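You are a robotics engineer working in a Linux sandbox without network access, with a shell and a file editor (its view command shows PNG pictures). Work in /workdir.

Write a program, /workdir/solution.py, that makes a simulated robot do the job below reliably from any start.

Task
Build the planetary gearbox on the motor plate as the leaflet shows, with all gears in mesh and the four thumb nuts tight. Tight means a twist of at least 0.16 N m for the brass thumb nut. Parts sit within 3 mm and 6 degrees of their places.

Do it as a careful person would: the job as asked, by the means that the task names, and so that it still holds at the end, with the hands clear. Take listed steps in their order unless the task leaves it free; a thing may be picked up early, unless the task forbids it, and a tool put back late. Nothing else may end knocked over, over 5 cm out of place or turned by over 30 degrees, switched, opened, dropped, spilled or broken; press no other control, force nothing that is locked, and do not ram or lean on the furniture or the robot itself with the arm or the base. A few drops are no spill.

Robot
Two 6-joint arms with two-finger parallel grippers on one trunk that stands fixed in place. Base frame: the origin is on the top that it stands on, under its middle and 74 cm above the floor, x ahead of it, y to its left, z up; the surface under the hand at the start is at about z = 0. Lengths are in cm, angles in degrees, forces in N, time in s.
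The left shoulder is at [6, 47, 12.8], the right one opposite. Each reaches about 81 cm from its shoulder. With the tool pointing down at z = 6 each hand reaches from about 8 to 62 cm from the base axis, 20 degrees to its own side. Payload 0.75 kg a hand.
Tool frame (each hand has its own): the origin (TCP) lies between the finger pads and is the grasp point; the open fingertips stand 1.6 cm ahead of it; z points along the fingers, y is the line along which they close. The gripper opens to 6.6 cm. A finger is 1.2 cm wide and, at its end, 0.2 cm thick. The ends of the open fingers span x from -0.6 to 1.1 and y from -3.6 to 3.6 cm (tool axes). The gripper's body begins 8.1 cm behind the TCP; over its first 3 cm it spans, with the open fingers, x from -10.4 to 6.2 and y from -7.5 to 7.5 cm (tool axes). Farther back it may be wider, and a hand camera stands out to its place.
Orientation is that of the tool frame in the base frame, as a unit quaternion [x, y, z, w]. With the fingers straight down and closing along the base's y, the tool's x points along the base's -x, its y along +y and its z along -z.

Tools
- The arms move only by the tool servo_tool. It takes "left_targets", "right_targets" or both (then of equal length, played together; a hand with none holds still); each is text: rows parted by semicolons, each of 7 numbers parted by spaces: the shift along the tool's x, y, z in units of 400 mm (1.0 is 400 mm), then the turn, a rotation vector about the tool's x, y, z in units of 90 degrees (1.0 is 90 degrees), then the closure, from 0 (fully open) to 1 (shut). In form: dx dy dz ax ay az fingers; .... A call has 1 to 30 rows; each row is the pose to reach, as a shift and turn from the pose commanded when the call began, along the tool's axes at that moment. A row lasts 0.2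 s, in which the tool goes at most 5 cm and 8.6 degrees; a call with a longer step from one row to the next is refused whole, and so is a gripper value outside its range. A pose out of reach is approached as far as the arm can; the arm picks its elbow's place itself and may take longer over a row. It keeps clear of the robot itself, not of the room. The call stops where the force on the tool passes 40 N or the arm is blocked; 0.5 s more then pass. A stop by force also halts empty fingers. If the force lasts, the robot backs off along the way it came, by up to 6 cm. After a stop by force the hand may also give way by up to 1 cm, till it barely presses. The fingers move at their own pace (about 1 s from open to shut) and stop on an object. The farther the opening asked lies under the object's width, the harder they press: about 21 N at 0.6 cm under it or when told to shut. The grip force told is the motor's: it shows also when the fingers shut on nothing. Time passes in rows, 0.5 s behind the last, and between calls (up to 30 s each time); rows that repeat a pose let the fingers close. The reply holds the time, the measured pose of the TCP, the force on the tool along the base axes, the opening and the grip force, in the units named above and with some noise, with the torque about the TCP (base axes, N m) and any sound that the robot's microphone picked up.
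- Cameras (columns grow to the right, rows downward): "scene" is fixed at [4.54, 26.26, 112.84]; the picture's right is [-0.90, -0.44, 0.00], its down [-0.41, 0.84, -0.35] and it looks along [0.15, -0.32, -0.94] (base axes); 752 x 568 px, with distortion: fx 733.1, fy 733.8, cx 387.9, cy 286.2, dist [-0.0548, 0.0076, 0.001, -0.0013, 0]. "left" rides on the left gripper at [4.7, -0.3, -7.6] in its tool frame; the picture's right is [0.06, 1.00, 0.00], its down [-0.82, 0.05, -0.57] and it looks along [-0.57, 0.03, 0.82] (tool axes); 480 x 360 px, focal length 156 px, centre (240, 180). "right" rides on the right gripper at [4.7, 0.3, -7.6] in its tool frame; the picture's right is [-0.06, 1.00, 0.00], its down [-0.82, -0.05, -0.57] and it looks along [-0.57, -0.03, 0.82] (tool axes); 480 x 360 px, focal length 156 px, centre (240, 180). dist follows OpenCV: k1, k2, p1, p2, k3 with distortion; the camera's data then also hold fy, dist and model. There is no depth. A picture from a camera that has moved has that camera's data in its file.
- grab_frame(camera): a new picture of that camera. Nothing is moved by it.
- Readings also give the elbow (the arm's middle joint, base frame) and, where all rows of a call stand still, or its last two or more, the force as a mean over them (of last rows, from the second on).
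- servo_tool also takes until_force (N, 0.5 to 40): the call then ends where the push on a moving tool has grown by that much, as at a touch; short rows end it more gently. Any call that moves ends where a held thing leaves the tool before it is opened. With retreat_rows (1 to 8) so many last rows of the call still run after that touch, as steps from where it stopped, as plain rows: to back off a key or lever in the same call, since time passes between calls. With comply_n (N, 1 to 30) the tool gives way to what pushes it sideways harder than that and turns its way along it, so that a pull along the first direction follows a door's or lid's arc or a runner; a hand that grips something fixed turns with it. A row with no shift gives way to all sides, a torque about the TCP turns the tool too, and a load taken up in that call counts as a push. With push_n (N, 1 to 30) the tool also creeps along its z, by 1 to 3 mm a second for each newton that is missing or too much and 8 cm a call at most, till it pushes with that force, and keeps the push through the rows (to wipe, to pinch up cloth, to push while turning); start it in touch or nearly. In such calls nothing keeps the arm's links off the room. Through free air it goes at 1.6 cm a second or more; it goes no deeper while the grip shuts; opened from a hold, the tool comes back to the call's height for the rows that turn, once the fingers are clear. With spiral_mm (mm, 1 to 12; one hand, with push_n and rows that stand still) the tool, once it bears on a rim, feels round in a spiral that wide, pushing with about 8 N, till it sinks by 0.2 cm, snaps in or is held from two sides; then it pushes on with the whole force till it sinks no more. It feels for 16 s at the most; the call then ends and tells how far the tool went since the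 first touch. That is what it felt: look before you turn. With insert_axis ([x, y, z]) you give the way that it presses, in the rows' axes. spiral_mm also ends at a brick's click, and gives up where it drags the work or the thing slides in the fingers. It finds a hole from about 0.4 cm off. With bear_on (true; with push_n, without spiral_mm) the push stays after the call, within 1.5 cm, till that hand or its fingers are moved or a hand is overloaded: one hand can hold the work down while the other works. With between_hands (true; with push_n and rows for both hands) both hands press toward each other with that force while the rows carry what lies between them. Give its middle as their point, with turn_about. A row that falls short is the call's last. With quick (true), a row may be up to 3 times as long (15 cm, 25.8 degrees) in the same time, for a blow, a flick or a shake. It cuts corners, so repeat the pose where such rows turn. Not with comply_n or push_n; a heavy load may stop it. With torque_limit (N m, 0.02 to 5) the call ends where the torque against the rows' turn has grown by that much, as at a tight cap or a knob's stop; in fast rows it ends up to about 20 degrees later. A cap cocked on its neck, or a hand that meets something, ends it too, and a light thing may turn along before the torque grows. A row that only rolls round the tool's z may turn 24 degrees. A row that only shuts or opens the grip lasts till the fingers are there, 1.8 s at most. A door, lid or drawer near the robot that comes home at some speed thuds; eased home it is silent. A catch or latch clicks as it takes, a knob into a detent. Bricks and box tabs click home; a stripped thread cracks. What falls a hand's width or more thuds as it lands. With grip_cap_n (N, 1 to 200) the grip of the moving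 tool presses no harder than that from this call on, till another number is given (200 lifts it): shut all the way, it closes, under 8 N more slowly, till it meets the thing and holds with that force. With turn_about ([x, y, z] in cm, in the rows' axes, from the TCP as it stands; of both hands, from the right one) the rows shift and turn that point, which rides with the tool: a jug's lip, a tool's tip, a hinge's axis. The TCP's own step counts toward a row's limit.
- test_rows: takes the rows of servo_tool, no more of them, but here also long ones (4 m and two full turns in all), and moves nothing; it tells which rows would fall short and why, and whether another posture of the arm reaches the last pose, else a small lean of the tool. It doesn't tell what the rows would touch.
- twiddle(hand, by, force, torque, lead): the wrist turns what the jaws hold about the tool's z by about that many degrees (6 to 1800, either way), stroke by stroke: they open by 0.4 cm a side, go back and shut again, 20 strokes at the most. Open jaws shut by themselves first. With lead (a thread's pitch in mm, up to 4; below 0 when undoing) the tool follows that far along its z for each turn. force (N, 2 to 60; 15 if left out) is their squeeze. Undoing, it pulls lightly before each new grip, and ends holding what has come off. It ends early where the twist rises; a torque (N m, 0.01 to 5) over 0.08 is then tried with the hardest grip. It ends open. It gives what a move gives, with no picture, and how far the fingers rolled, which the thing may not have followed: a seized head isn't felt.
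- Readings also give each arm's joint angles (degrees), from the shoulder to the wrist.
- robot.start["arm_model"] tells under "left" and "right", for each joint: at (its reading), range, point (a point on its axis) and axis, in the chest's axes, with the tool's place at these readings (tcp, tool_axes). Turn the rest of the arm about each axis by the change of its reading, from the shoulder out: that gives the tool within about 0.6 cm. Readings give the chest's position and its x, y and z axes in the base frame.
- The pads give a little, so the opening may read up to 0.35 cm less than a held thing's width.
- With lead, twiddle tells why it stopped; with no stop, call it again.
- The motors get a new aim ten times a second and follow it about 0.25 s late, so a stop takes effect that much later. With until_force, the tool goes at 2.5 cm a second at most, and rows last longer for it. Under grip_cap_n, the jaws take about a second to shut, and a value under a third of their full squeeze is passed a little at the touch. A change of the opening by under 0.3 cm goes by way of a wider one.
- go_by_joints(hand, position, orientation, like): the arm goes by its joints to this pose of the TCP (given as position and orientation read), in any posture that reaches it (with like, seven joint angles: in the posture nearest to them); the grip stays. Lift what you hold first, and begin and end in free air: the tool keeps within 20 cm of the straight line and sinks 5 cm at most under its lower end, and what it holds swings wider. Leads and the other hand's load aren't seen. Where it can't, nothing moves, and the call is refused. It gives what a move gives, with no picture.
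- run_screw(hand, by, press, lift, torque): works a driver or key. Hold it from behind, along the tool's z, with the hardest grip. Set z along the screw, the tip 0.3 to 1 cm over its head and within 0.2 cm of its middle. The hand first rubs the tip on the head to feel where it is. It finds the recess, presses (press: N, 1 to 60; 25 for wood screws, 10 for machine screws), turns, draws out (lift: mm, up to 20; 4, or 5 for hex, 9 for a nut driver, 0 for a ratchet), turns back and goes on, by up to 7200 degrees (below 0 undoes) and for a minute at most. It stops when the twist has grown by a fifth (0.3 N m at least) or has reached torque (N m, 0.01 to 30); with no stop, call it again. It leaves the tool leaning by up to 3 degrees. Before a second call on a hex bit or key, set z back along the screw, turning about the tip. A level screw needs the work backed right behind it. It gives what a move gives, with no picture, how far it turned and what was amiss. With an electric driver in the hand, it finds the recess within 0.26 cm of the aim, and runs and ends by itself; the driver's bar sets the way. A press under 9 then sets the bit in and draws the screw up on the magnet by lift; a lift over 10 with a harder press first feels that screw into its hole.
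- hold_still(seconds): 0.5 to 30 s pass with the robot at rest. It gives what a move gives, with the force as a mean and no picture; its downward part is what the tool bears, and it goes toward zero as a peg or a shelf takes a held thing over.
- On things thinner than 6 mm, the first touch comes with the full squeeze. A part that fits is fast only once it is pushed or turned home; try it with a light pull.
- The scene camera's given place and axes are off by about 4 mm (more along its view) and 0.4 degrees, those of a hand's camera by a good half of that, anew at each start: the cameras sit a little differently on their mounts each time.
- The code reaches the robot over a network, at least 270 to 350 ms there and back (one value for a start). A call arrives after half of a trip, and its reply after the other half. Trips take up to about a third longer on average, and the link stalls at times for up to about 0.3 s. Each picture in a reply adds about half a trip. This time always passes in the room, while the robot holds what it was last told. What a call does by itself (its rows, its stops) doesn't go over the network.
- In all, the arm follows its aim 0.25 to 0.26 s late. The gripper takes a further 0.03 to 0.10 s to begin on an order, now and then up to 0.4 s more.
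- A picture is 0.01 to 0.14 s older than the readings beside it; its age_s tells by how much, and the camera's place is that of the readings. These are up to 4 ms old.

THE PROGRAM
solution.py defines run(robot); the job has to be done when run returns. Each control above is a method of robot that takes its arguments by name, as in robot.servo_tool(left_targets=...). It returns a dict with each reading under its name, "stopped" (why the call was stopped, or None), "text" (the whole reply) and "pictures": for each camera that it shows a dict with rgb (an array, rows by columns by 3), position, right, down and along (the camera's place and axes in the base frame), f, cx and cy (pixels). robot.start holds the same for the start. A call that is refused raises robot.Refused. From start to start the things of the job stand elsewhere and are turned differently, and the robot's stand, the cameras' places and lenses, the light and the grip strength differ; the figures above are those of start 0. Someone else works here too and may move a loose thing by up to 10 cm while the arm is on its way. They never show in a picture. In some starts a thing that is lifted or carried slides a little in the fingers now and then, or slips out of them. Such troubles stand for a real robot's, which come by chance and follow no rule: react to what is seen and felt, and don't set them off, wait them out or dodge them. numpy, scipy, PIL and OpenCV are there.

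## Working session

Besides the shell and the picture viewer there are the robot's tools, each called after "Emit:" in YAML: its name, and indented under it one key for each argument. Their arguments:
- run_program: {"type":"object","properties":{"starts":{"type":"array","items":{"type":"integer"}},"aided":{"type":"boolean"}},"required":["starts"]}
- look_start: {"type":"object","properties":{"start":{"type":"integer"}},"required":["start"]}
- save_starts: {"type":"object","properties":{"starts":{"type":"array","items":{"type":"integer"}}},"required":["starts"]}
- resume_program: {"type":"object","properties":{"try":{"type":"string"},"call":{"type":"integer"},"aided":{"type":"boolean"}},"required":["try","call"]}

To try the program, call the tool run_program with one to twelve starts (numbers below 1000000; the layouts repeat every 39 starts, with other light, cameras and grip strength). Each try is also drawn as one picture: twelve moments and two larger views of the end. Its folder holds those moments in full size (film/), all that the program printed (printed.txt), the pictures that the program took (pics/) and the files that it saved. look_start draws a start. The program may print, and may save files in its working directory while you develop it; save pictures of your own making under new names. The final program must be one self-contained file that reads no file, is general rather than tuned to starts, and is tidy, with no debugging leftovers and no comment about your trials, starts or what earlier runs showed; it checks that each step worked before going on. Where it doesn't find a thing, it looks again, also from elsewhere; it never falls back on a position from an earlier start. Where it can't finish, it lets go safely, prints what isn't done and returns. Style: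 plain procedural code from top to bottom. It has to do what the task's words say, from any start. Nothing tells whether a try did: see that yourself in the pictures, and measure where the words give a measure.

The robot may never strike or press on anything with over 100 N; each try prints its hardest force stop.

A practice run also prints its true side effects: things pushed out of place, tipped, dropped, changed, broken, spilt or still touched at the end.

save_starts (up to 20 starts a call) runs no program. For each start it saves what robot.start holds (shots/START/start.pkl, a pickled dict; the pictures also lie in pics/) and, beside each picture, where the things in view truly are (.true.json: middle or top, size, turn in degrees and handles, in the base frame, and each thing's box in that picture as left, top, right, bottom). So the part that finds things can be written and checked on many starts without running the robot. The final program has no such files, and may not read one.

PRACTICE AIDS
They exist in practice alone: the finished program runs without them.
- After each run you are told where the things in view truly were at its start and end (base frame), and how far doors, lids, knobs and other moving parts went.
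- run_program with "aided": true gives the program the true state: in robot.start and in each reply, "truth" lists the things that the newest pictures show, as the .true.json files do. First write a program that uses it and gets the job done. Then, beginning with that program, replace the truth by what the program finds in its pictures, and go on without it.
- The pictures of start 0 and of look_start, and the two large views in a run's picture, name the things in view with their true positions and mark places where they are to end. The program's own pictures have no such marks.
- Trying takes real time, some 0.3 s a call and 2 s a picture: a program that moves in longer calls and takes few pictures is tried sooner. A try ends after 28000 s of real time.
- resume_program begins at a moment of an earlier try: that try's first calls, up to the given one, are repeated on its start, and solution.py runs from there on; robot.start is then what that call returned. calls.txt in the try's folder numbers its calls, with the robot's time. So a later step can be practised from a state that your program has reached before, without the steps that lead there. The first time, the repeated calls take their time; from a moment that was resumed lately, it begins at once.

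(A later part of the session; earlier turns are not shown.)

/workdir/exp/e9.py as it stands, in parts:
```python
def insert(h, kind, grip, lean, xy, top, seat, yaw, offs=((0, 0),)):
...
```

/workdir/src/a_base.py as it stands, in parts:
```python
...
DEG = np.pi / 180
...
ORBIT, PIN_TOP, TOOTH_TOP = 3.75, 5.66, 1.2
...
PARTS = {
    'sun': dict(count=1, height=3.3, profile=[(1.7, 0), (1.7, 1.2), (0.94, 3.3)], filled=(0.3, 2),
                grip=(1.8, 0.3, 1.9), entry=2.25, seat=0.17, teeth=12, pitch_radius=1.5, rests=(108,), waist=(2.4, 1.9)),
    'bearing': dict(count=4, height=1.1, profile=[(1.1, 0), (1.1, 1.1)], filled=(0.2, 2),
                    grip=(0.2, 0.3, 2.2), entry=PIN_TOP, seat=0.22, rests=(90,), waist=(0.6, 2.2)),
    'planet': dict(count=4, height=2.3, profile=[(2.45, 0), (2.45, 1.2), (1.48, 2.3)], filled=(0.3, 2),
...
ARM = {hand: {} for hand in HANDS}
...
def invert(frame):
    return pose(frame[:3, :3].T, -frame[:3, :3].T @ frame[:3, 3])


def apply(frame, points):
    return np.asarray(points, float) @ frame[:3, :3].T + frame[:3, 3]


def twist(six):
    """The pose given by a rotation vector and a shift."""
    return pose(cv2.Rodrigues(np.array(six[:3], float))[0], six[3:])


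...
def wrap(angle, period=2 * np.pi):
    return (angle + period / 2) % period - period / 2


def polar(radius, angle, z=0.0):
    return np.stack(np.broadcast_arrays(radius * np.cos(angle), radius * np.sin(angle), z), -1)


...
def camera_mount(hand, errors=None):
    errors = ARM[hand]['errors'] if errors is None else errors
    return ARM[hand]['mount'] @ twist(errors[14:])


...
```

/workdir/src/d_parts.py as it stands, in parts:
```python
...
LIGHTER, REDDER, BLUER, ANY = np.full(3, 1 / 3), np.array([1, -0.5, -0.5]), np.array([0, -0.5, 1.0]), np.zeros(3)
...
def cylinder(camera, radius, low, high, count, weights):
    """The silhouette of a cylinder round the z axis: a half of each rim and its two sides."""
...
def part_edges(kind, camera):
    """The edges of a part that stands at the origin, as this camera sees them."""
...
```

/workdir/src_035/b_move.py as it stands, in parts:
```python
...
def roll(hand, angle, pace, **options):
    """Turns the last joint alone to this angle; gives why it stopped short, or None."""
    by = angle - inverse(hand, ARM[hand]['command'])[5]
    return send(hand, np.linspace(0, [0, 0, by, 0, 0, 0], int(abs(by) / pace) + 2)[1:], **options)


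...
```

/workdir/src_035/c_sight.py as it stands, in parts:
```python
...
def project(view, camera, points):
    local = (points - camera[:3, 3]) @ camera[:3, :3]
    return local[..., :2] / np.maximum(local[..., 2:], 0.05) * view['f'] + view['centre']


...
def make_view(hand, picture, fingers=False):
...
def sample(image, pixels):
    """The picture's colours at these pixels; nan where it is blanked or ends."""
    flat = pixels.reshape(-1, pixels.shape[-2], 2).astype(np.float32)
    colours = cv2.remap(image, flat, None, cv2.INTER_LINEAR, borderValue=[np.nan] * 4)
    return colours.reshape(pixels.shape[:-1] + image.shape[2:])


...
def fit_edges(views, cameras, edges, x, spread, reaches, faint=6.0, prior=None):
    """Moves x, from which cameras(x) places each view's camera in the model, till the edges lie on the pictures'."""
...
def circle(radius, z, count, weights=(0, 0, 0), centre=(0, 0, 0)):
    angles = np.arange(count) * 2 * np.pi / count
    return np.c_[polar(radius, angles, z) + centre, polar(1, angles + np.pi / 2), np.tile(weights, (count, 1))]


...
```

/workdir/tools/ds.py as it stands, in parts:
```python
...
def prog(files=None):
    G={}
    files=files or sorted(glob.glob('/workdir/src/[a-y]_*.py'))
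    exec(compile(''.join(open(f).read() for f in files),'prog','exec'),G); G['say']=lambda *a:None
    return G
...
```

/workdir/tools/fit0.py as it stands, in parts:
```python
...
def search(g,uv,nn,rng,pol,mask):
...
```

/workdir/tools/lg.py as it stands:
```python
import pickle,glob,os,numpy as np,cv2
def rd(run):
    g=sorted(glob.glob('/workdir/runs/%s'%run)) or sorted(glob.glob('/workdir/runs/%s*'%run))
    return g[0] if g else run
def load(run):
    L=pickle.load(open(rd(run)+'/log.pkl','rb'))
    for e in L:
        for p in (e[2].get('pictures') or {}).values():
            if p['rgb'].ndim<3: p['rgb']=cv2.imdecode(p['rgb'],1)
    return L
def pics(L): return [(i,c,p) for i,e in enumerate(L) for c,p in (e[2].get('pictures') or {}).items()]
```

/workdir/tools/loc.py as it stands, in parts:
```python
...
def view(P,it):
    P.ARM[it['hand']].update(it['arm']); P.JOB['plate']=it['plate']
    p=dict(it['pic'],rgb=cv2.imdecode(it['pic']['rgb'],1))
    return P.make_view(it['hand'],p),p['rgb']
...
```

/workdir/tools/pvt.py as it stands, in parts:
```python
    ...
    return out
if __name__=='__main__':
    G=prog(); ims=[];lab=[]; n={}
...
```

```bash
cd /workdir; cat > tools/rg2.py <<'E'
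import re,sys,numpy as np
np.set_printoptions(precision=2,suppress=True,sign='+',floatmode='fixed')
phi=np.array([-135,135,-45,45.])
w=lambda x:(x+0.5)%1-0.5
for run in sys.argv[1:]:
  out=''
  for l in open('/workdir/runs/%s/trace.txt'%run):
    m=re.search(r'\(\[([-\d.]+), ([-\d.]+), ([-\d.]+)\], (-?\d+), ([-\d.]+)\) \[(.*?)\]',l)
    if not m: continue
    y=np.array(eval('['+m[6]+']'))
    if len(y)!=5: continue
    rp=w(((float(m[5])-phi)*48-(y[:4]-phi)*18)/360+0.5*0)
    sp=w(((y[4]-phi)*12+(y[:4]-phi-180)*18)/360+0.5)
    k=l.split()[1]
    if k=='CYCLE': out+='\n%2s %5s rp%s sp%s'%(l.split()[2],l.split()[3],rp,sp)
    elif k=='DOWN': out+=' | rp%s z%s t%s'%(rp,m[3],m[4])
  print(out)
E
python tools/rg2.py 040_start109 041_start109 | sed 's/0\././g'
```

```text
 0  .14 rp[-.32 -.27 -.32 -.32] sp[-.05 -.10 -.05 -.05] | rp[-.37 -.42 +.48 +.48] z7.0 t0
 1 -.23 rp[+.33 +.18 +.33 +.13] sp[-.13 +.02 -.13 +.07] | rp[+.33 +.43 +.33 +.13] z7.7 t4
 2 -.46 rp[+.37 +.32 +.32 +.32] sp[+.07 +.12 +.12 +.12] | rp[+.42 +.22 +.42 +.22] z7.0 t0
 3 -.48 rp[-.48 +.37 +.47 +.32] sp[-.15 +.00 -.10 +.05] | rp[-.35 -.45 -.35 -.45] z7.0 t0
 4  .31 rp[+.23 +.08 +.33 +.18] sp[+.10 +.25 +.00 +.15] | rp[-.30 -.35 -.15 -.15] z7.9 t3
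 5  .41 rp[-.30 -.40 -.40 -.50] sp[-.03 +.07 +.07 +.17] | rp[-.32 -.47 -.37 +.48] z7.0 t0
 6  .11 rp[+.37 +.27 +.47 +.27] sp[+.00 +.10 -.10 +.10] | rp[-.32 -.42 -.42 -.47] z7.0 t0
 7  .23 rp[-.23 -.28 -.38 -.38] sp[-.07 -.02 +.08 +.08] | rp[-.38 -.33 +.42 -.48] z7.0 t0
 8  .04 rp[+.45 +.40 +.30 +.25] sp[-.08 -.03 +.07 +.12] | rp[-.42 -.47 +.43 +.43] z7.0 t0
 9  .44 rp[-.12 -.12 -.32 -.27] sp[-.08 -.08 +.12 +.07] | rp[-.03 -.03 -.23 -.23] z8.1 t1
10  .32 rp[-.32 -.47 -.37 -.42] sp[+.05 +.20 +.10 +.15] | rp[-.42 -.47 +.48 +.43] z7.1 t1
11  -.5 rp[+.17 -.03 +.27 +.02] sp[-.07 +.13 -.17 +.08] | rp[+.17 -.03 +.27 +.17] z8.2 t2
12  .36 rp[+.08 +.13 -.17 -.02] sp[-.05 -.10 +.20 +.05] | rp[-.13 -.08 -.38 -.28] z8.1 t1
13 -.47 rp[-.07 -.22 -.47 +.48] sp[-.23 -.08 +.17 +.22] | rp[+.20 +.20 -.20 -.25] z7.6 t4
14  .23 rp[+.48 -.47 +.08 +.23] sp[-.22 -.27 +.18 +.03] | rp[-.42 -.17 -.42 -.37] z7.9 t8
15 -.32 rp[+.37 -.33 +.42 +.27] sp[+.10 -.20 +.05 +.20] | rp[+.45 +.45 +.25 +.30] z7.3 t2
16  .36 rp[+.07 +.12 -.13 -.08] sp[-.07 -.12 +.13 +.08] | rp[-.07 -.02 -.37 -.37] z8.1 t1
17  .04 rp[+.15 +.10 -.25 -.30] sp[-.18 -.13 +.22 +.27] | rp[+.35 +.35 -.05 +.05] z7.6 t5
18  -.2 rp[+.32 +.27 -.13 -.18] sp[-.25 -.20 +.20 +.25] | rp[+.20 +.25 -.20 -.10] z7.8 t4
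19 -.08 rp[+.33 +.38 -.07 -.12] sp[-.20 -.25 +.20 +.25] | rp[+.35 +.45 +.20 +.15] z7.7 t6
20 -.47 rp[+.43 +.33 +.38 +.23] sp[-.10 +.00 -.05 +.10] | rp[+.40 +.40 +.25 +.10] z7.8 t4
21 -.38 rp[-.28 -.43 -.48 +.47] sp[-.08 +.07 +.12 +.17] | rp[-.48 -.43 +.32 +.32] z7.1 t0
22  .17 rp[-.18 -.08 -.38 -.18] sp[-.05 -.15 +.15 -.05] | rp[-.23 -.03 -.38 -.18] z8.1 t1
23  .15 rp[-.25 +.05 -.40 -.25] sp[+.05 -.25 +.20 +.05] | rp[-.23 +.17 +.12 +.17] z7.8 t5
24  .12 rp[-.10 +.25 -.15 +.25] sp[+.13 -.22 +.18 -.22] | rp[-.22 +.23 -.32 +.23] z7.5 t3
25 -.12 rp[-.27 +.13 -.32 +.13] sp[+.17 -.23 +.22 -.23] | rp[-.17 +.28 -.17 +.33] z7.2 t1
26   .5 rp[+.20 +.40 +.05 +.40] sp[+.00 -.20 +.15 -.20] | rp[+.15 +.30 +.05 +.45] z7.8 t7
27  .48 rp[-.28 -.23 -.43 -.43] sp[-.08 -.13 +.07 +.07] | rp[+.48 +.33 +.28 +.18] z7.0 t0
28  .19 rp[+.37 +.32 +.27 +.17] sp[-.13 -.08 -.03 +.07] | rp[-.30 -.30 -.45 -.50] z7.0 t0
29  .15 rp[-.40 -.40 -.40 +.45] sp[-.03 -.03 -.03 +.12] | rp[-.32 -.32 -.42 +.48] z7.0 t0
30  .19 rp[-.37 -.37 +.48 +.43] sp[-.07 -.07 +.08 +.13] | rp[-.28 -.33 -.43 -.48] z7.1 t0
31 -.11 rp[+.45 +.40 +.40 +.30] sp[-.05 +.00 +.00 +.10] | rp[-.48 +.37 +.37 +.22] z7.0 t0
32 -.36 rp[+.45 +.35 +.35 +.25] sp[-.12 -.02 -.02 +.08] | rp[-.40 -.30 -.45 -.35] z7.0 t0
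33  .22 rp[-.03 +.07 -.28 -.03] sp[+.00 -.10 +.25 +.00] | rp[-.45 -.20 -.40 -.50] z7.8 t3
34  .03 rp[-.28 +.02 -.38 -.38] sp[+.05 -.25 +.15 +.15] | rp[-.47 -.47 +.33 +.43] z7.4 t3
35 -.19 rp[-.48 -.48 +.47 +.42] sp[+.02 +.02 +.07 +.12] | rp[-.47 +.43 +.43 +.33] z7.0 t0
36 -.01 rp[-.33 -.43 -.48 +.47] sp[-.07 +.03 +.08 +.13] | rp[-.43 -.43 -.43 +.42] z7.1 t1
37  .39 rp[-.13 -.13 -.38 -.18] sp[-.07 -.07 +.18 -.02] | rp[-.35 -.40 -.35 -.50] z7.0 t0
38  .43 rp[-.22 -.27 -.42 -.42] sp[-.08 -.03 +.12 +.12] | rp[-.30 -.25 -.40 -.45] z7.0 t0
39 -.14 rp[+.27 +.17 +.27 +.12] sp[-.03 +.07 -.03 +.12] | rp[+.43 +.33 +.28 +.08] z7.8 t3

 0  .01 rp[-.45 -.40 -.45 -.45] sp[-.05 -.10 -.05 -.05] | rp[-.35 -.35 -.30 -.35] z7.0 t0
 1  .45 rp[+.03 -.02 -.12 -.17] sp[-.03 +.02 +.12 +.17] | rp[-.37 -.32 -.47 -.37] z7.0 t0
 2 -.36 rp[+.08 -.07 -.02 -.17] sp[-.15 +.00 -.05 +.10] | rp[-.33 -.23 -.48 -.38] z7.0 t0
 3  .45 rp[-.05 +.05 -.20 -.05] sp[+.02 -.08 +.17 +.02] | rp[+.22 +.27 -.23 -.23] z7.1 t0
 4 -.19 rp[-.03 -.03 -.43 -.48] sp[-.20 -.20 +.20 +.25] | rp[+.17 +.17 -.23 -.33] z7.0 t0
 5 -.08 rp[+.42 +.47 +.02 -.03] sp[-.22 -.27 +.18 +.23] | rp[-.33 -.33 +.47 +.42] z7.0 t0
 6  .33 rp[-.20 -.25 -.30 -.40] sp[-.07 -.02 +.03 +.13] | rp[-.33 -.38 -.33 -.43] z7.0 t0
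 7 -.09 rp[+.23 +.08 +.28 +.18] sp[-.03 +.12 -.08 +.02] | rp[-.40 -.50 -.40 -.50] z7.0 t0
 8  .05 rp[-.32 -.32 -.37 -.37] sp[+.08 +.08 +.13 +.13] | rp[-.35 -.25 -.40 -.35] z7.0 t0
 9 -.47 rp[+.27 +.22 +.17 +.12] sp[-.03 +.02 +.07 +.12] | rp[-.33 -.23 -.33 -.23] z7.0 t0
10  .25 rp[-.10 -.05 -.45 -.20] sp[-.10 -.15 +.25 +.00] | rp[-.15 -.20 -.30 +.25] z7.1 t1
```

```bash
cd /workdir; cat > tools/rg3.py <<'E'
import re,sys,glob,pickle,numpy as np
np.set_printoptions(precision=2,suppress=True,sign='+',floatmode='fixed')
w=lambda x:(x+0.5)%1-0.5
for d in sorted(glob.glob('/workdir/runs/028_*')+glob.glob('/workdir/runs/03[3567]_*')):
    try: T=open(d+'/trace.txt').read()
    except: continue
    if 'MOVE ring' not in T: continue
    seg=T[T.index('MOVE ring'):].split('MOVE spacer')[0]
    m=re.search(r'(\d+) +above',seg)
    if not m: continue
    try: L=pickle.load(open(d+'/log.pkl','rb'))
    except: continue
    out=d.split('/')[-1]
    for call in (int(m[1]),int(re.findall(r'(\d+) +seated',seg)[-1])):
        tr=L[call][2].get('truth') or []
        g=lambda n:[t for t in tr if t['name']==n]
        if not (g('ring gear') and g('sun gear')): out+=' --'; continue
        s,r=g('sun gear')[0],g('ring gear')[0]
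        P=sorted(g('planet gear'),key=lambda t:np.arctan2(t['centre'][1]-s['centre'][1],t['centre'][0]-s['centre'][0]))
        phi=np.array([np.round((np.degrees(np.arctan2(t['centre'][1]-s['centre'][1],t['centre'][0]-s['centre'][0]))-45)/90)*90+45 for t in P]); y=np.array([t['yaw'] for t in P])
        rp=w(((r['yaw']-phi)*48-(y-phi)*18)/360+0.5); sp=w(((s['yaw']-phi)*12+(y-phi-180)*18)/360+0.5)
        out+=' rp%s sum%s'%(rp,(rp+sp)[:1] if np.ptp(rp+sp)<0.3 else rp+sp) if len(P) else ' --'
    print(out.replace('0.','.'),'STUCK'*(seg.count('worked')>1))
E
python tools/rg3.py
```

```text
028_start40 rp[+.17 -.03 -.18 +.17] sum[-.07] rp[+.07 -.08 -.13 +.07] sum[+.00] 
028_start42 rp[-.12 -.07 -.07 -.02] sum[+.03] rp[+.08 -.02 -.07 -.02] sum[+.03] 
028_start44 rp[+.17 +.07 +.12 +.17] sum[+.00] rp[-.02 -.12 -.17 -.07] sum[-.13] 
028_start46 rp[-.12 -.02 -.02 -.02] sum[-.10] rp[-.03 +.02 +.07 +.07] sum[-.00] 
028_start48 rp[-.27 -.27 +.48 -.47] sum[-.47 -.47 +.53 -.47] rp[+.05 +.05 -.10 -.05] sum[-.10] STUCK
028_start51 rp[-.15 +.10 -.20 -.10] sum[-.03] rp[+.00 +.05 +.05 -.05] sum[-.03] 
028_start52 rp[-.08 +.02 -.13 +.07] sum[-.07] rp[+.10 +.00 +.05 +.15] sum[+.07] 
028_start53 rp[-.05 -.10 -.10 +.05] sum[-.07] rp[-.05 -.05 -.10 +.00] sum[-.07] 
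028_start55 rp[-.07 -.07 -.12 -.17] sum[-.20] rp[+.12 +.02 -.03 -.03] sum[-.03] 
028_start56 rp[+.08 +.03 +.13 +.13] sum[-.03] rp[-.10 -.05 +.00 -.15] sum[-.13] STUCK
028_start57 rp[+.07 +.02 -.13 +.07] sum[-.03] rp[+.02 -.03 -.03 -.03] sum[-.03] 
028_start58 rp[-.03 -.03 +.02 +.02] sum[-.03] rp[+.07 -.08 -.13 +.02] sum[-.03] 
033_start53 rp[+.10 +.05 +.00 +.30] sum[+.00] rp[+.18 +.03 -.02 +.18] sum[+.17] STUCK
033_start57 rp[+.07 -.03 +.02 -.08] sum[+.00] rp[+.02 +.07 -.03 -.08] sum[+.00] 
033_start64 rp[-.20 +.00 +.05 -.10] sum[-.03] rp[+.08 -.02 +.03 +.08] sum[+.00] 
033_start66 rp[-.03 -.13 -.13 -.03] sum[-.10] rp[-.03 -.08 -.13 -.03] sum[-.10] 
033_start68 rp[-.03 -.03 +.07 +.02] sum[-.00] rp[+.02 -.08 -.13 +.02] sum[-.07] 
033_start71 rp[+.05 +.05 +.00 +.05] sum[+.10] rp[+.10 +.00 -.05 +.05] sum[+.07] 
033_start73 rp[-.05 -.10 -.05 +.05] sum[-.07] rp[-.02 +.03 +.08 +.08] sum[+.07] 
033_start79 rp[+.07 +.02 -.03 +.07] sum[-.03] rp[-.03 -.08 -.08 +.07] sum[-.03] 
033_start81 rp[-.07 +.03 -.07 -.07] sum[-.07] rp[+.12 +.02 -.03 +.12] sum[+.07] 
033_start83 rp[-.02 -.17 +.08 -.17] sum[-.13] rp[-.07 -.02 +.03 -.07] sum[-.07] 
033_start87 rp[+.12 +.12 +.02 +.07] sum[+.00] rp[+.02 +.02 -.08 -.03] sum[-.03] 
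033_start94 rp[-.28 -.38 -.48 -.48] sum[-.40] rp[+.18 +.13 +.08 +.03] sum[+.17] STUCK
035_start100 rp[+.03 +.03 +.03 -.02] sum[-.07] rp[+.08 +.03 -.07 -.02] sum[-.03] 
035_start101 rp[+.03 -.17 -.07 -.17] sum[-.10] rp[-.02 -.02 -.22 -.12] sum[-.10] 
035_start102 rp[-.50 -.50 +.45 -.45] sum[-.53 -.53 +.47 -.53] rp[-.23 -.08 -.03 -.18] sum[-.20] STUCK
035_start103 rp[+.08 +.03 +.13 +.08] sum[+.00] rp[-.15 -.15 -.10 -.10] sum[-.13] 
035_start104 rp[+.07 +.12 +.02 +.07] sum[-.00] rp[+.12 -.03 -.03 +.02] sum[+.03] 
035_start105 rp[-.07 -.12 +.13 -.07] sum[+.07] rp[-.10 +.00 -.05 -.10] sum[-.13] 
035_start81 rp[-.10 -.05 +.00 +.05] sum[+.03] rp[+.05 -.05 -.10 +.00] sum[-.03] 
035_start87 rp[+.12 +.12 +.07 +.12] sum[+.07] rp[+.12 -.03 +.02 +.07] sum[+.03] 
036_start0 rp[+.08 +.03 -.07 -.02] sum[+.00] rp[+.08 -.12 -.12 +.03] sum[-.03] 
036_start1 rp[+.08 +.03 +.03 +.13] sum[-.03] rp[-.02 -.02 -.02 +.03] sum[-.03] 
036_start3 rp[+.12 +.07 +.07 +.12] sum[+.03] rp[+.07 +.07 -.03 -.03] sum[-.03] 
037_start10 rp[+.12 +.07 +.22 +.17] sum[+.07] rp[-.12 -.17 +.08 +.08] sum[-.07] 
037_start12 rp[+.03 +.03 +.03 +.03] sum[-.03] rp[-.02 +.08 -.02 -.12] sum[+.03] 
037_start13 rp[+.10 +.05 -.10 +.25] sum[-.03] rp[+.10 +.00 -.05 +.10] sum[+.00] 
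037_start14 rp[+.12 +.07 -.03 +.22] sum[+.00] rp[-.02 -.17 -.12 +.08] sum[-.07] STUCK
037_start17 rp[-.12 -.17 -.07 -.07] sum[-.10] rp[+.07 +.07 -.03 +.07] sum[+.00] 
037_start8 rp[+.02 +.02 -.03 +.07] sum[+.03] rp[-.12 -.12 -.12 -.12] sum[-.13] 
```

```bash
cd /workdir; cat tools/ds.py | head -50; cat src/devlib.py | head -50
```

```text
"""load a run's views with its final calibration into the program's namespace"""
import sys,os,glob,pickle,numpy as np,cv2
sys.path.insert(0,'/workdir/tools')
from lg import *; from mont import mont
np.set_printoptions(precision=2,suppress=True,linewidth=200)
def prog(files=None):
    G={}
    files=files or sorted(glob.glob('/workdir/src/[a-y]_*.py'))
    exec(compile(''.join(open(f).read() for f in files),'prog','exec'),G); G['say']=lambda *a:None
    return G
KIND={'sun gear':'sun','planet gear':'planet','pin spacer':'spacer','planet bearing':'bearing','ring gear':'ring','cross brace':'brace','brass thumb nut':'nut'}
def truth(L,upto=70):
    T=[]
    for e in L[:upto]:
        for t in e[2].get('truth') or []:
            if t['name'] in KIND and not any(k==KIND[t['name']] and np.hypot(*(p[:2]-t['centre'][:2]))<1 for k,p in T): T.append((KIND[t['name']],np.array(t['centre'])))
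    return T
def views(G,run,upto=70):
    L=load(run)[:upto]
    class R: start=L[0][2]
    G['set_up'](R)
    for h in G['HANDS']: G['ARM'][h].update(L[-1][3][h]); G['ARM'][h]['width']=6.6
    G['JOB']['plate']=L[-1][4]
    V=[]
    for i,c,p in pics(L):
        v=G['plain_view'](c,p) if c=='scene' else G['make_view'](c,p)
        v['name']=c; v['i']=i; v['rgb']=p['rgb']; V.append(v)
    return L,V
import numpy as np, time, pickle, cv2
from scipy.spatial.transform import Rotation as Rot
LOG=[]
CMD={}
G={}
class W: pass
w=W()
def init(robot):
    w.robot=robot; w.last=dict(robot.start)
    s=robot.start
    for h in('left','right'):
        CMD[h]=[np.array(s[h+'_position'],float),Rot.from_quat(s[h+'_orientation'])]
        G[h]=0 if s[h+'_grip_width']>6 else 1
    LOG.append(('start',{},s))
def call(name,**k):
    r=getattr(w.robot,name)(**k)
    LOG.append((name,k,r)); w.last.update(r)
    return r
def save(): pickle.dump(LOG,open('log.pkl','wb'))
def ori(yaw=0,tilt=0):
    return Rot.from_euler('z',yaw,degrees=True)*Rot.from_euler('y',-tilt,degrees=True)*Rot.from_quat([0,1,0,0])
def pos(h): return np.array(w.last[h+'_position'])
def rot(h): return Rot.from_quat(w.last[h+'_orientation'])
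def sync(h): CMD[h]=[pos(h),rot(h)]
def extra(r,h):
    return {k:v for k,v in r.items() if not k.startswith(('left_','right_','chest','text','truth','pictures','clock','left joints','right joints','stopped'))}
OUT=open('trace.txt','w')
def say(*a): print(*a,file=OUT,flush=True)
def show(h,r,tag=''):
    say('%3d'%(len(LOG)-1),tag,h,'t',r['clock'],'cmd',CMD[h][0].round(2),'err',(pos(h)-CMD[h][0]).round(2),np.degrees((rot(h)*CMD[h][1].inv()).as_rotvec()).round(1),'F',r[h+'_wrist_force'],'T',r[h+'_wrist_torque'],'w',r[h+'_grip_width'],r[h+'_grasp_force'],r['stopped'],extra(r,h))
def move(h,p=None,R=None,g=None,step=3,hold=0,n=None,**k):
    p0,R0=CMD[h]
    p=p0 if p is None else np.array(p,float); R=R0 if R is None else R
    if g is not None: G[h]=g
    d=R0.inv().apply(p-p0); rv=(R0.inv()*R).as_rotvec()
    if n is None: n=int(max(1,np.ceil(np.linalg.norm(d)/step),np.ceil(np.degrees(np.linalg.norm(rv))/8)))
    rows=[list(d*min(i,n)/n/40)+list(np.degrees(rv)*min(i,n)/n/90)+[G[h]] for i in range(1,n+hold+1)]
    r=call('servo_tool',**{h+'_targets':';'.join(' '.join('%.6f'%v for v in x) for x in rows)},**k)
    CMD[h]=[p,R]
    show(h,r)
    if r['stopped'] or any('out of reach' in k for k in r): sync(h)
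    return r
def grab(c):
    r=call('grab_frame',camera=c); return r['pictures'][c]
```

```bash
cd /workdir; cat > tools/rt.py <<'E'
import sys,re; sys.path.insert(0,'/workdir/tools')
from ds import *
D=[]
for d in sorted(glob.glob('/workdir/runs/028_*')+glob.glob('/workdir/runs/03[35679]_*')):
    try: T=open(d+'/trace.txt').read(); L=pickle.load(open(d+'/log.pkl','rb'))
    except: continue
    for kind,nxt in (('ring','MOVE spacer'),('planet','MOVE ring')):
      if 'MOVE '+kind not in T: continue
      seg=T[T.index('MOVE '+kind):].split(nxt)[0]
      for mv in seg.split('MOVE')[1:]:
        calls=[int(c) for c in re.findall(r'(\d+) +held',mv)][:3]
        for n,c in enumerate(calls):
            e=L[c]; hand=e[1]['camera']
            name={'ring':'ring gear','planet':'planet gear'}[kind]
            tr=[t for t in e[2].get('truth') or [] if t['name']==name]
            if not tr or not L[c+1][3][hand]['held']: continue
            D.append(dict(run=d.split('/')[-1],kind=kind,n=n,call=c,hand=hand,pic=e[2]['pictures'][hand],arm=e[3][hand],held=L[c+1][3][hand]['held'],truth=tr,plate=e[4]))
pickle.dump(D,open('/workdir/teeth.pkl','wb')); print(len(D))
E
python tools/rt.py
cat > tools/rt2.py <<'E'
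import sys; sys.path.insert(0,'/workdir/tools')
from ds import *
G=prog(); globals().update({k:v for k,v in G.items() if not k.startswith('__')})
D=pickle.load(open('/workdir/teeth.pkl','rb'))
def getview(e):
    ARM[e['hand']].update(e['arm'])
    v=make_view(e['hand'],dict(e['pic'],rgb=cv2.imdecode(e['pic']['rgb'],1)))
    f=v['tool']@e['held']['grip']
    t=min(e['truth'],key=lambda t:np.linalg.norm(t['centre']-f[:3,3]))
    teeth=PARTS[e['kind']]['teeth']
    return v,f,wrap((np.arctan2(f[1,0],f[0,0])-t['yaw']*DEG)*teeth)/2/np.pi
if __name__=='__main__':
    for kind in ('ring','planet'):
        R=[(e['run'][1:].replace('_start','/'),round(getview(e)[2],2)) for e in D if e['kind']==kind and e['n']==1]
        m=np.angle(np.mean([np.exp(2j*np.pi*r[1]) for r in R]))/2/np.pi
        err=np.array([wrap(r[1]-m,1) for r in R]); print(kind,len(R),'mean',m,'sd',np.median(abs(err))*1.48,[(r[0],round(x,2)) for r,x in zip(R,err) if abs(x)>0.17])
E
python tools/rt2.py | sed 's/np.float64//g'
```

```text
653
ring 43 mean -0.048020530014157944 sd 0.07692961557904628 [('28/48', (0.47)), ('33/57', (-0.17)), ('33/94', (0.45)), ('33/94', (0.41)), ('35/100', (0.18)), ('35/101', (0.21)), ('35/102', (-0.4)), ('37/14', (-0.22))]
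planet 171 mean -0.035918586682903784 sd 0.0948404917093024 [('33/53', (-0.17)), ('33/83', (-0.19)), ('33/83', (0.19)), ('35/100', (0.27)), ('35/101', (-0.18)), ('35/104', (-0.45)), ('35/105', (0.4)), ('35/105', (0.48)), ('37/13', (-0.19)), ('37/14', (-0.17)), ('39/109', (-0.2))]
```

```bash
cd /workdir; cat > tools/rt3.py <<'E'
from rt2 import *
ims=[];lab=[]
for run in ('028_start48','033_start94','035_start102','039_start109','035_start101','028_start42'):
    e=[e for e in D if e['run']==run and e['kind']=='ring' and e['n']==0][0]
    v,f,err=getview(e)
    im=cv2.imdecode(e['pic']['rgb'],1)[...,::-1].copy()
    x0=240 if project(v,v['camera'],f[:3,3][None])[0,0]>240 else 0
    im=cv2.resize(im[:200,x0:x0+240],None,fx=2,fy=2,interpolation=cv2.INTER_CUBIC)
    a=np.arange(48)*np.pi/24-err*np.pi/24
    for p in project(v,v['camera'],apply(f,polar(6.0,a,TOOTH_TOP))): cv2.circle(im,tuple(((p-[x0,0])*2+0.5).round().astype(int)),1,(0,0,255),-1)
    ims.append(im); lab.append(run)
cv2.imwrite('/workdir/view/a.png',np.vstack([np.hstack(ims[:3]),np.hstack(ims[3:])]))
E
rm -f view/a.png; cd tools; python rt3.py
```

```text
(no output)
```

View /workdir/view/a.png

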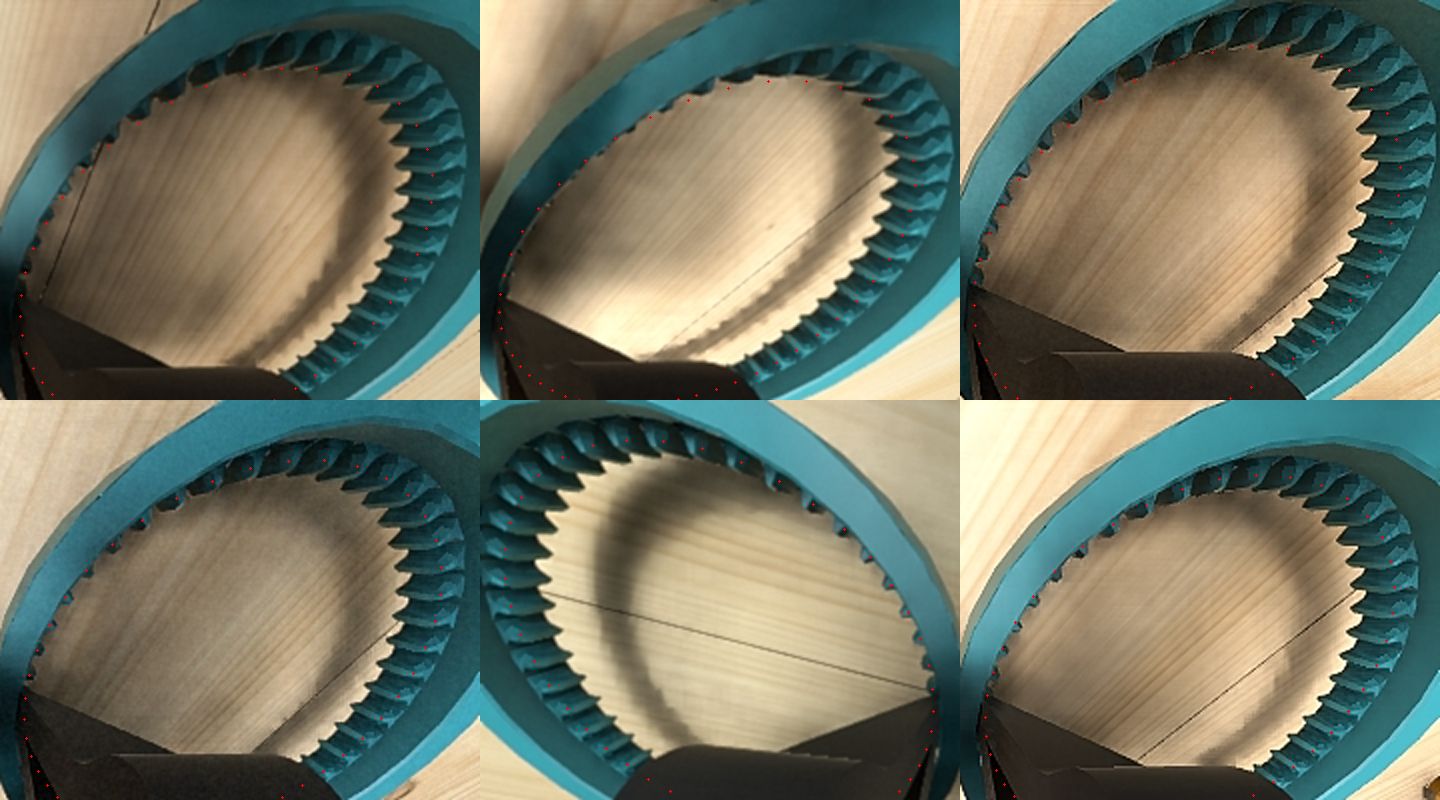

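```bash
cd /workdir; for r in 028_start48 033_start94 035_start102; do awk '/MOVE ring/{f=1} f' runs/$r/trace.txt | grep -E "MOVE|locate|miss|held" | head -7 | cut -c1-130; done; cat > tools/rt4.py <<'E'
from rt2 import *
import rt2
ims=[]
for run in ('028_start48','033_start94','035_start102','039_start109','035_start101','028_start42'):
    e=[e for e in D if e['run']==run and e['kind']=='ring' and e['n']==0][0]
    v,f,err=getview(e)
    grip=e['arm']['held']['grip']; mount=camera_mount(e['hand'])
    spread=np.r_[[3*DEG]*2,1e-4,0.25,0.25,0.2]
    fit=fit_edges([v],lambda y:[invert(grip@twist(y))@mount],lambda c:part_edges('ring',c),np.zeros(6),spread,(14,8,5,3,2,1.5))
    print(run,fit['x']*[57,57,57,1,1,1],round(fit['share'],2), grip[:3,3])
    f=v['tool']@grip@twist(fit['x'])
    im=cv2.imdecode(e['pic']['rgb'],1)[...,::-1].copy()
    x0=240 if project(v,v['camera'],f[:3,3][None])[0,0]>240 else 0
    im=cv2.resize(im[:200,x0:x0+240],None,fx=2,fy=2,interpolation=cv2.INTER_CUBIC)
    E=part_edges('ring',invert(f)@v['camera'])
    for p,h in zip(project(v,v['camera'],apply(f,E[:,:3])),fit['hits']): cv2.circle(im,tuple(((p-[x0,0])*2+0.5).round().astype(int)),1,(0,255,255) if h else (0,0,255),-1)
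    ims.append(im)
cv2.imwrite('/workdir/view/a.png',np.vstack([np.hstack(ims[:3]),np.hstack(ims[3:])]))
E
rm -f view/a.png; cd tools; python rt4.py
```

```text
 228 MOVE ring [17.79 21.17] left (0, -1) 0 0.1 TRUE [17.4, 21.2] yaw 167.0 tilt 0 z 0.0
 232    locate [17.64 20.99 -0.06] 282.5 0.75 126 180 by [-0.15 -0.18 -0.06]
 234    locate [17.66 21.   -0.07] 282.5 0.73 77 180 by [ 0.01  0.01 -0.02]
 237    held [ 1.88  0.47  0.   -0.07  0.09 -0.15] 0.65 0.77 
 239    held [-0.89  0.46  0.    0.04  0.    0.01] 0.68 0.76 
 242    held [ 0.06  0.06  0.   -0.01 -0.01 -0.03] 0.63 0.76 
 245    held [ 2.06  1.3  -0.    0.04  0.02  0.1 ] 0.52 0.76 
 253 MOVE ring [ 8.42 29.82] left (0, -1) 0 2.1 TRUE [7.6, 28.7] yaw 12.0 tilt 0 z 0.0
 257    locate [ 8.15 28.48  0.02] 263.0 0.75 123 180 by [-0.26 -1.35  0.02]
 257 MOVE ring [ 8.15 28.48] left (0, 1) 0 3.2 TRUE [7.6, 28.7] yaw 12.0 tilt 0 z 0.0
 259    locate [ 8.22 28.66 -0.06] -68.4 0.86 124 180 by [ 0.07  0.18 -0.06]
 261    locate [ 8.24 28.58 -0.06] -68.4 0.49 81 180 by [ 0.01 -0.08 -0.  ]
 262 MOVE ring [ 8.22 28.66] left (10, -1) 0 4.9 TRUE [7.6, 28.7] yaw 12.0 tilt 0 z 0.0
 264    locate [ 8.22 28.5   0.03] -68.1 0.88 129 180 by [-0.01 -0.15  0.03]
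 246 MOVE ring [25.9  21.18] left (0, -1) 0 0.1 0 TRUE [25.6, 21.3] yaw -64.0 tilt 0 z 0.0
 250    locate [25.76 21.4  -0.  ] 292.6 0.86 129 180 by [-0.14  0.23 -0.  ]
 252    locate [25.8  21.41 -0.06] 292.6 0.66 73 180 by [ 0.05  0.   -0.05]
 252    miss [0.01 0.05 0.11]
 255    held [ 2.15  0.97  0.   -0.08  0.02 -0.18] 0.68 0.79
 257    held [ 1.87  0.15 -0.   -0.15  0.04 -0.21] 0.69 0.79
 260    held [-0.05 -1.05  0.   -0.28  0.01 -0.04] 0.6 0.79
028_start48 [ 3.07  1.99 -0.    0.06  0.09 -0.26] 0.67 [0.29 6.72 3.21]
033_start94 [ 2.53  2.16 -0.   -0.12 -0.08 -0.2 ] 0.59 [0.57 6.72 3.28]
035_start102 [ 1.37 -2.29 -0.   -0.18  0.02 -0.15] 0.64 [0.25 6.72 3.22]
039_start109 [-1.02 -0.12 -0.    0.06  0.12  0.08] 0.45 [0.28 6.72 3.06]
035_start101 [ 1.61 -1.65 -0.    0.06 -0.13  0.05] 0.45 [ 0.06 -6.72  3.17]
028_start42 [-1.18 -1.61 -0.    0.01  0.1   0.09] 0.46 [0.2  6.72 3.19]
```

View /workdir/view/a.png

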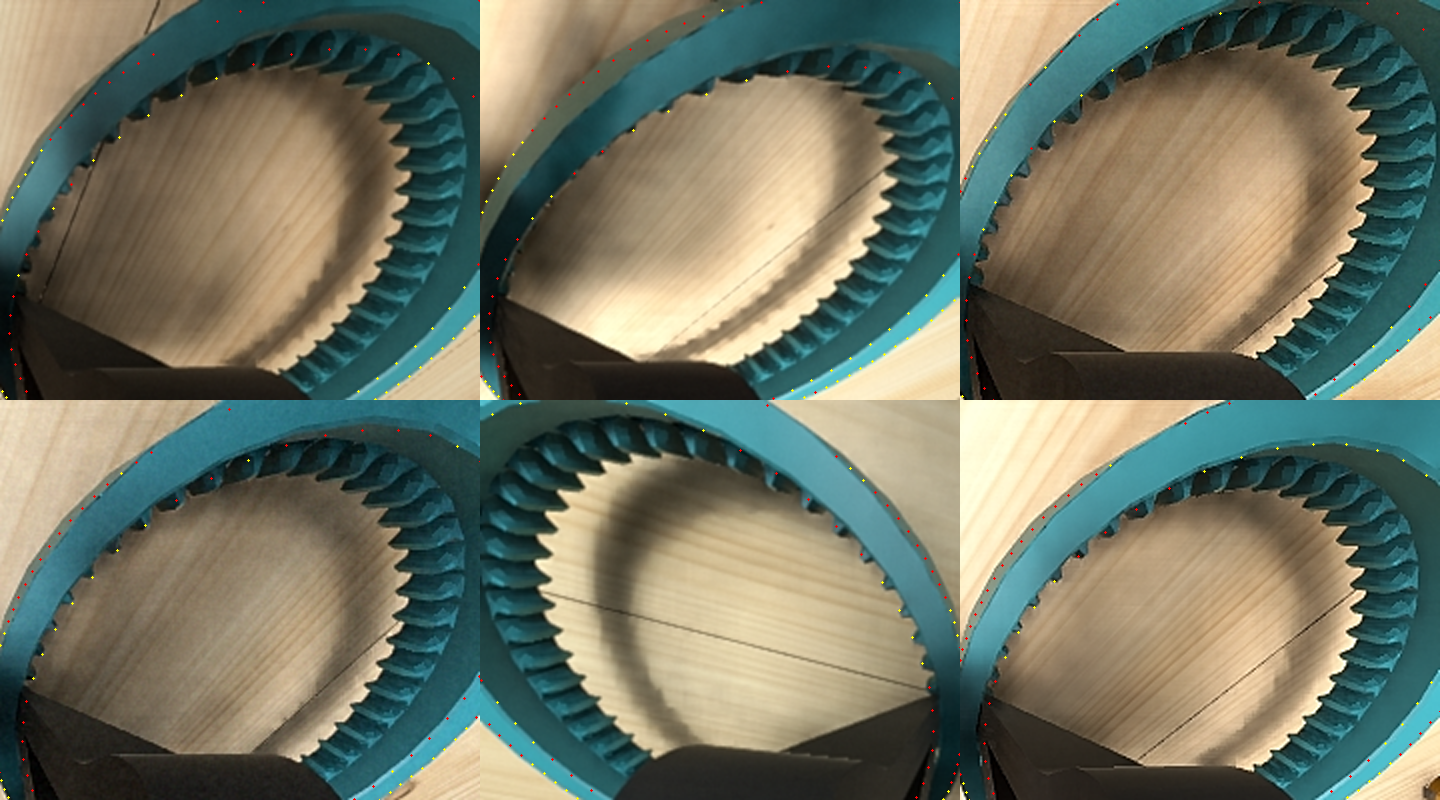

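```bash
cd /workdir; cat > tools/rt5.py <<'E'
from rt2 import *
R=[e for e in D if e['kind']=='ring']
V=[getview(e) for e in R]
def tt(view,frame,r,z,colour,teeth=48,dr=0.08):
    angles=np.arange(teeth*12)*np.pi/6/teeth
    points=apply(frame,polar(r+np.array([[-dr],[0],[dr]]),angles,z))
    values=(sample(view['image'],project(view,view['camera'],points))@colour).mean(0)
    values-=np.mean([np.roll(values,k) for k in range(-6,6)],0)
    return np.angle(np.nansum(values*np.exp(1j*teeth*angles)))/teeth
models={'none':None,'old':lambda c:part_edges('ring',c),
 'outer':lambda c:cylinder(c,7.15,0,2.4,120,REDDER),
 'light':lambda c:np.r_[cylinder(c,7.15,0,2.4,120,REDDER),circle(6.3,2.4,60,LIGHTER)],
 'light2':lambda c:np.r_[cylinder(c,7.18,0,2.4,120,REDDER),circle(6.35,2.4,60,LIGHTER)],
 'light3':lambda c:np.r_[cylinder(c,7.12,0,2.4,120,REDDER),circle(6.35,2.4,60,LIGHTER)],
 'light4':lambda c:np.r_[cylinder(c,7.15,0,2.4,120,REDDER),circle(6.25,2.4,60,LIGHTER)],
}
for name,model in models.items():
    E=[];S=[];T=[];P=[];X=[]
    for e,(v,f,_) in zip(R,V):
        ARM[e['hand']].update(e['arm']); mount=camera_mount(e['hand']); grip=e['arm']['held']['taken']
        if model:
            fit=fit_edges([v],lambda y:[invert(grip@twist(y))@mount],model,np.zeros(6),np.r_[[1.5*DEG]*2,1e-4,0.25,0.1,0.1],(5,3,2,1.5))
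            grip=grip@twist(fit['x']); S.append(fit['share'])
        f=v['tool']@grip; t=e['truth'][0]
        T.append(np.arccos(f[2,2])/DEG-t['tilt']); P.append(apply(f,[0,0,1.2])-t['centre'])
        if e['n']==0:
            E.append(wrap((np.arctan2(f[1,0],f[0,0])+tt(v,f,6.0,1.2,[-1,1,0])-t['yaw']*DEG)*48)/2/np.pi)
    E=np.array(E); n=np.array([e['n'] for e in R]); P=np.array(P)
    print(name,'share',np.percentile(S or [0],[5,50]),'tilt err',np.percentile(T,[5,50,95]),'pos',np.sqrt((P[n>0]**2).mean(0)),'phase',np.percentile(E,[0,10,50,90,100]))
E
cd tools; python rt5.py
```

```text
Traceback (most recent call last):
  File "/workdir/tools/rt5.py", line 20, in <module>
    ARM[e['hand']].update(e['arm']); mount=camera_mount(e['hand']); grip=e['arm']['held']['taken']
                                                                         ~~~~~~~~~~~~~~~~^^^^^^^^^
KeyError: 'taken'
```

```bash
cd /workdir/tools; sed -i "s/grip=e\['arm'\]\['held'\]\['taken'\]/grip=e['arm']['held'].get('taken',e['arm']['held']['grip'])/" rt5.py; python rt5.py
```

```text
none share [0. 0.] tilt err [-1.09 -0.14  0.33] pos [0.42 0.34 0.1 ] phase [-0.43 -0.32 -0.04  0.11  0.48]
old share [0.47 0.63] tilt err [-1.21 -0.4   1.27] pos [0.42 0.31 0.13] phase [-0.39 -0.22 -0.04  0.08  0.45]
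outer share [0.45 0.68] tilt err [-1.01  0.07  1.07] pos [0.45 0.31 0.1 ] phase [-0.45 -0.16 -0.03  0.14  0.47]
light share [0.47 0.62] tilt err [-1.36 -0.42  1.38] pos [0.42 0.31 0.13] phase [-0.39 -0.21 -0.03  0.1   0.34]
light2 share [0.45 0.57] tilt err [-1.29 -0.22  1.23] pos [0.44 0.32 0.15] phase [-0.39 -0.18 -0.03  0.08  0.19]
light3 share [0.42 0.56] tilt err [-1.11 -0.04  1.31] pos [0.43 0.32 0.09] phase [-0.39 -0.19 -0.04  0.07  0.39]
light4 share [0.49 0.64] tilt err [-1.4  -0.41  1.33] pos [0.41 0.31 0.13] phase [-0.41 -0.2  -0.05  0.13  0.26]
```

```bash
cd /workdir/tools; cat > rt6.py <<'E'
from rt2 import *
R=[e for e in D if e['kind']=='ring']
V=[getview(e) for e in R]
def amp(view,frame,r,z,colour,teeth=48,dr=0.08):
    angles=np.arange(teeth*12)*np.pi/6/teeth
    points=apply(frame,polar(r+np.array([[-dr],[0],[dr]]),angles,z))
    values=(sample(view['image'],project(view,view['camera'],points))@colour).mean(0)
    values-=np.mean([np.roll(values,k) for k in range(-6,6)],0)
    return np.nan_to_num(values*np.exp(1j*teeth*angles))
ims=[]
F=[]
for e,(v,f,_) in zip(R,V):
    if e['n']: continue
    ARM[e['hand']].update(e['arm']); grip=e['arm']['held'].get('taken',e['arm']['held']['grip'])
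    f=v['tool']@grip; F.append((e,v,f))
res=[]
for r in (5.7,5.8,5.9,6.0,6.1,6.2):
  for z in (0.1,0.3,0.5,0.8,1.2,1.4):
    for colour in ([-1,1,0],[0,1,0],[-1,0,0]):
        E=np.array([np.angle(amp(v,f,r,z,colour).sum()*np.exp(48j*(np.arctan2(f[1,0],f[0,0])-e['truth'][0]['yaw']*DEG))) for e,v,f in F])
        m=np.mean(np.exp(1j*E)); d=wrap(E-np.angle(m))/2/np.pi
        res.append((round(abs(m),3),r,z,colour,round(np.angle(m)/2/np.pi,2),np.sort(abs(d))[-4:]))
for x in sorted(res,key=lambda x:-x[0])[:12]: print(*x)
print([x for x in res if x[1:4]==(6.0,1.2,[-1,1,0])])
E
python rt6.py
```

```text
0.549 5.8 0.1 [-1, 0, 0] -0.47 [0.4  0.42 0.46 0.47]
0.549 6.0 1.4 [-1, 1, 0] -0.01 [0.39 0.42 0.47 0.49]
0.547 6.1 1.4 [-1, 1, 0] -0.02 [0.41 0.42 0.46 0.47]
0.546 5.9 1.2 [-1, 1, 0] -0.07 [0.36 0.4  0.42 0.48]
0.542 6.2 1.4 [-1, 1, 0] -0.02 [0.37 0.38 0.42 0.45]
0.538 5.8 1.2 [-1, 1, 0] -0.04 [0.37 0.37 0.43 0.49]
0.53 6.0 1.2 [-1, 1, 0] -0.08 [0.35 0.35 0.44 0.46]
0.509 6.1 1.2 [-1, 1, 0] -0.09 [0.33 0.34 0.34 0.46]
0.507 5.7 1.2 [-1, 1, 0] -0.01 [0.39 0.39 0.43 0.45]
0.507 6.2 0.8 [-1, 1, 0] -0.48 [0.3  0.36 0.41 0.45]
0.491 5.9 0.1 [-1, 0, 0] -0.5 [0.36 0.37 0.41 0.47]
0.489 6.2 1.4 [0, 1, 0] -0.0 [0.33 0.36 0.39 0.43]
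[(np.float64(0.53), 6.0, 1.2, [-1, 1, 0], np.float64(-0.08), array([0.35, 0.35, 0.44, 0.46]))]
```

```bash
cd /workdir/tools; python - <<'E'
s=open('rt5.py').read()
a=s.index("models={"); b=s.index("for name,model")
s=s[:a]+'''models={'old':lambda c:part_edges('ring',c)}
for ro,ri in ((7.15,6.3),(7.1,6.3),(7.2,6.3),(7.15,6.36),(7.15,6.24)):
    models['top %s %s'%(ro,ri)]=lambda c,ro=ro,ri=ri:np.r_[circle(ro,2.4,120,REDDER),circle(ri,2.4,60,LIGHTER)]
models['top teal']=lambda c:np.r_[circle(7.15,2.4,120,REDDER),circle(6.3,2.4,60,[-0.5,0.5,0.5])]
models['top only']=lambda c:circle(7.15,2.4,120,REDDER)
'''+s[b:]
s=s.replace("'pos',np.sqrt((P[n>0]**2).mean(0))","'pos',np.sqrt((P[n>0]**2).mean(0))").replace("-t['centre'])","-t['centre']-OFF[e['run']])").replace("def tt(","OFF={e['run']:np.r_[e['plate'][:2]-np.round(e['plate'][:2]*[1/5,1/5]-[0.7,0])*5-[3.5,0],0] for e in R}\ndef tt(")
s=s.replace("if e['n']==0:","if 1:").replace("np.percentile(E,[0,10,50,90,100])","[np.percentile(E[n==k],[0,10,50,90,100]) for k in range(3)]")
open('rt5.py','w').write(s)
E
python rt5.py | sed 's/array//g; s/0\././g'
```

```text
old share [.47 .63] tilt err [-1.21 -.4   1.27] pos [.04 .13 .13] phase [([-.39, -.22, -.04,  .08,  .45]), ([-.44, -.16, -.05,  .08,  .46]), ([-.44, -.18, -.06,  .07,  .37])]
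top 7.15 6.3 share [.61 .81] tilt err [-1.28 -.39  1.16] pos [.04 .1  .12] phase [([-.37, -.19, -.05,  .06,  .17]), ([-.22, -.14, -.05,  .06,  .3 ]), ([-.2 , -.17, -.06,  .08,  .47])]
top 7.1 6.3 share [.48 .7 ] tilt err [-1.51 -.27  1.36] pos [.06 .12 .09] phase [([-.37, -.21, -.07,  .05,  .23]), ([-.25, -.16, -.05,  .08,  .46]), ([-.26, -.19, -.04,  .07,  .49])]
top 7.2 6.3 share [.63 .83] tilt err [-1.17 -.24  1.02] pos [.06 .09 .15] phase [([-.28, -.16, -.04,  .06,  .1 ]), ([-.21, -.14, -.06,  .06,  .16]), ([-.21, -.15, -.06,  .04,  .4 ])]
top 7.15 6.36 share [.51 .67] tilt err [-1.32 -.08  1.44] pos [.04 .12 .12] phase [([-.36, -.2 , -.06,  .05,  .29]), ([-.22, -.12, -.06,  .06,  .49]), ([-.21, -.16, -.05,  .03,  .42])]
top 7.15 6.24 share [.6  .79] tilt err [-1.2  -.21  .94] pos [.04 .09 .1 ] phase [([-.35, -.17, -.05,  .03,  .09]), ([-.21, -.13, -.06,  .06,  .18]), ([-.44, -.17, -.08,  .05,  .17])]
top teal share [.69 .84] tilt err [-1.12 -.4   1.04] pos [.04 .09 .12] phase [([-.28, -.18, -.05,  .05,  .19]), ([-.22, -.13, -.06,  .05,  .17]), ([-.2 , -.16, -.07,  .07,  .47])]
top only share [.82 .95] tilt err [-.89 -.26  .83] pos [.04 .07 .09] phase [([-.27, -.17, -.04,  .04,  .09]), ([-.2 , -.11, -.06,  .03,  .17]), ([-.18, -.16, -.07,  .03,  .17])]
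```

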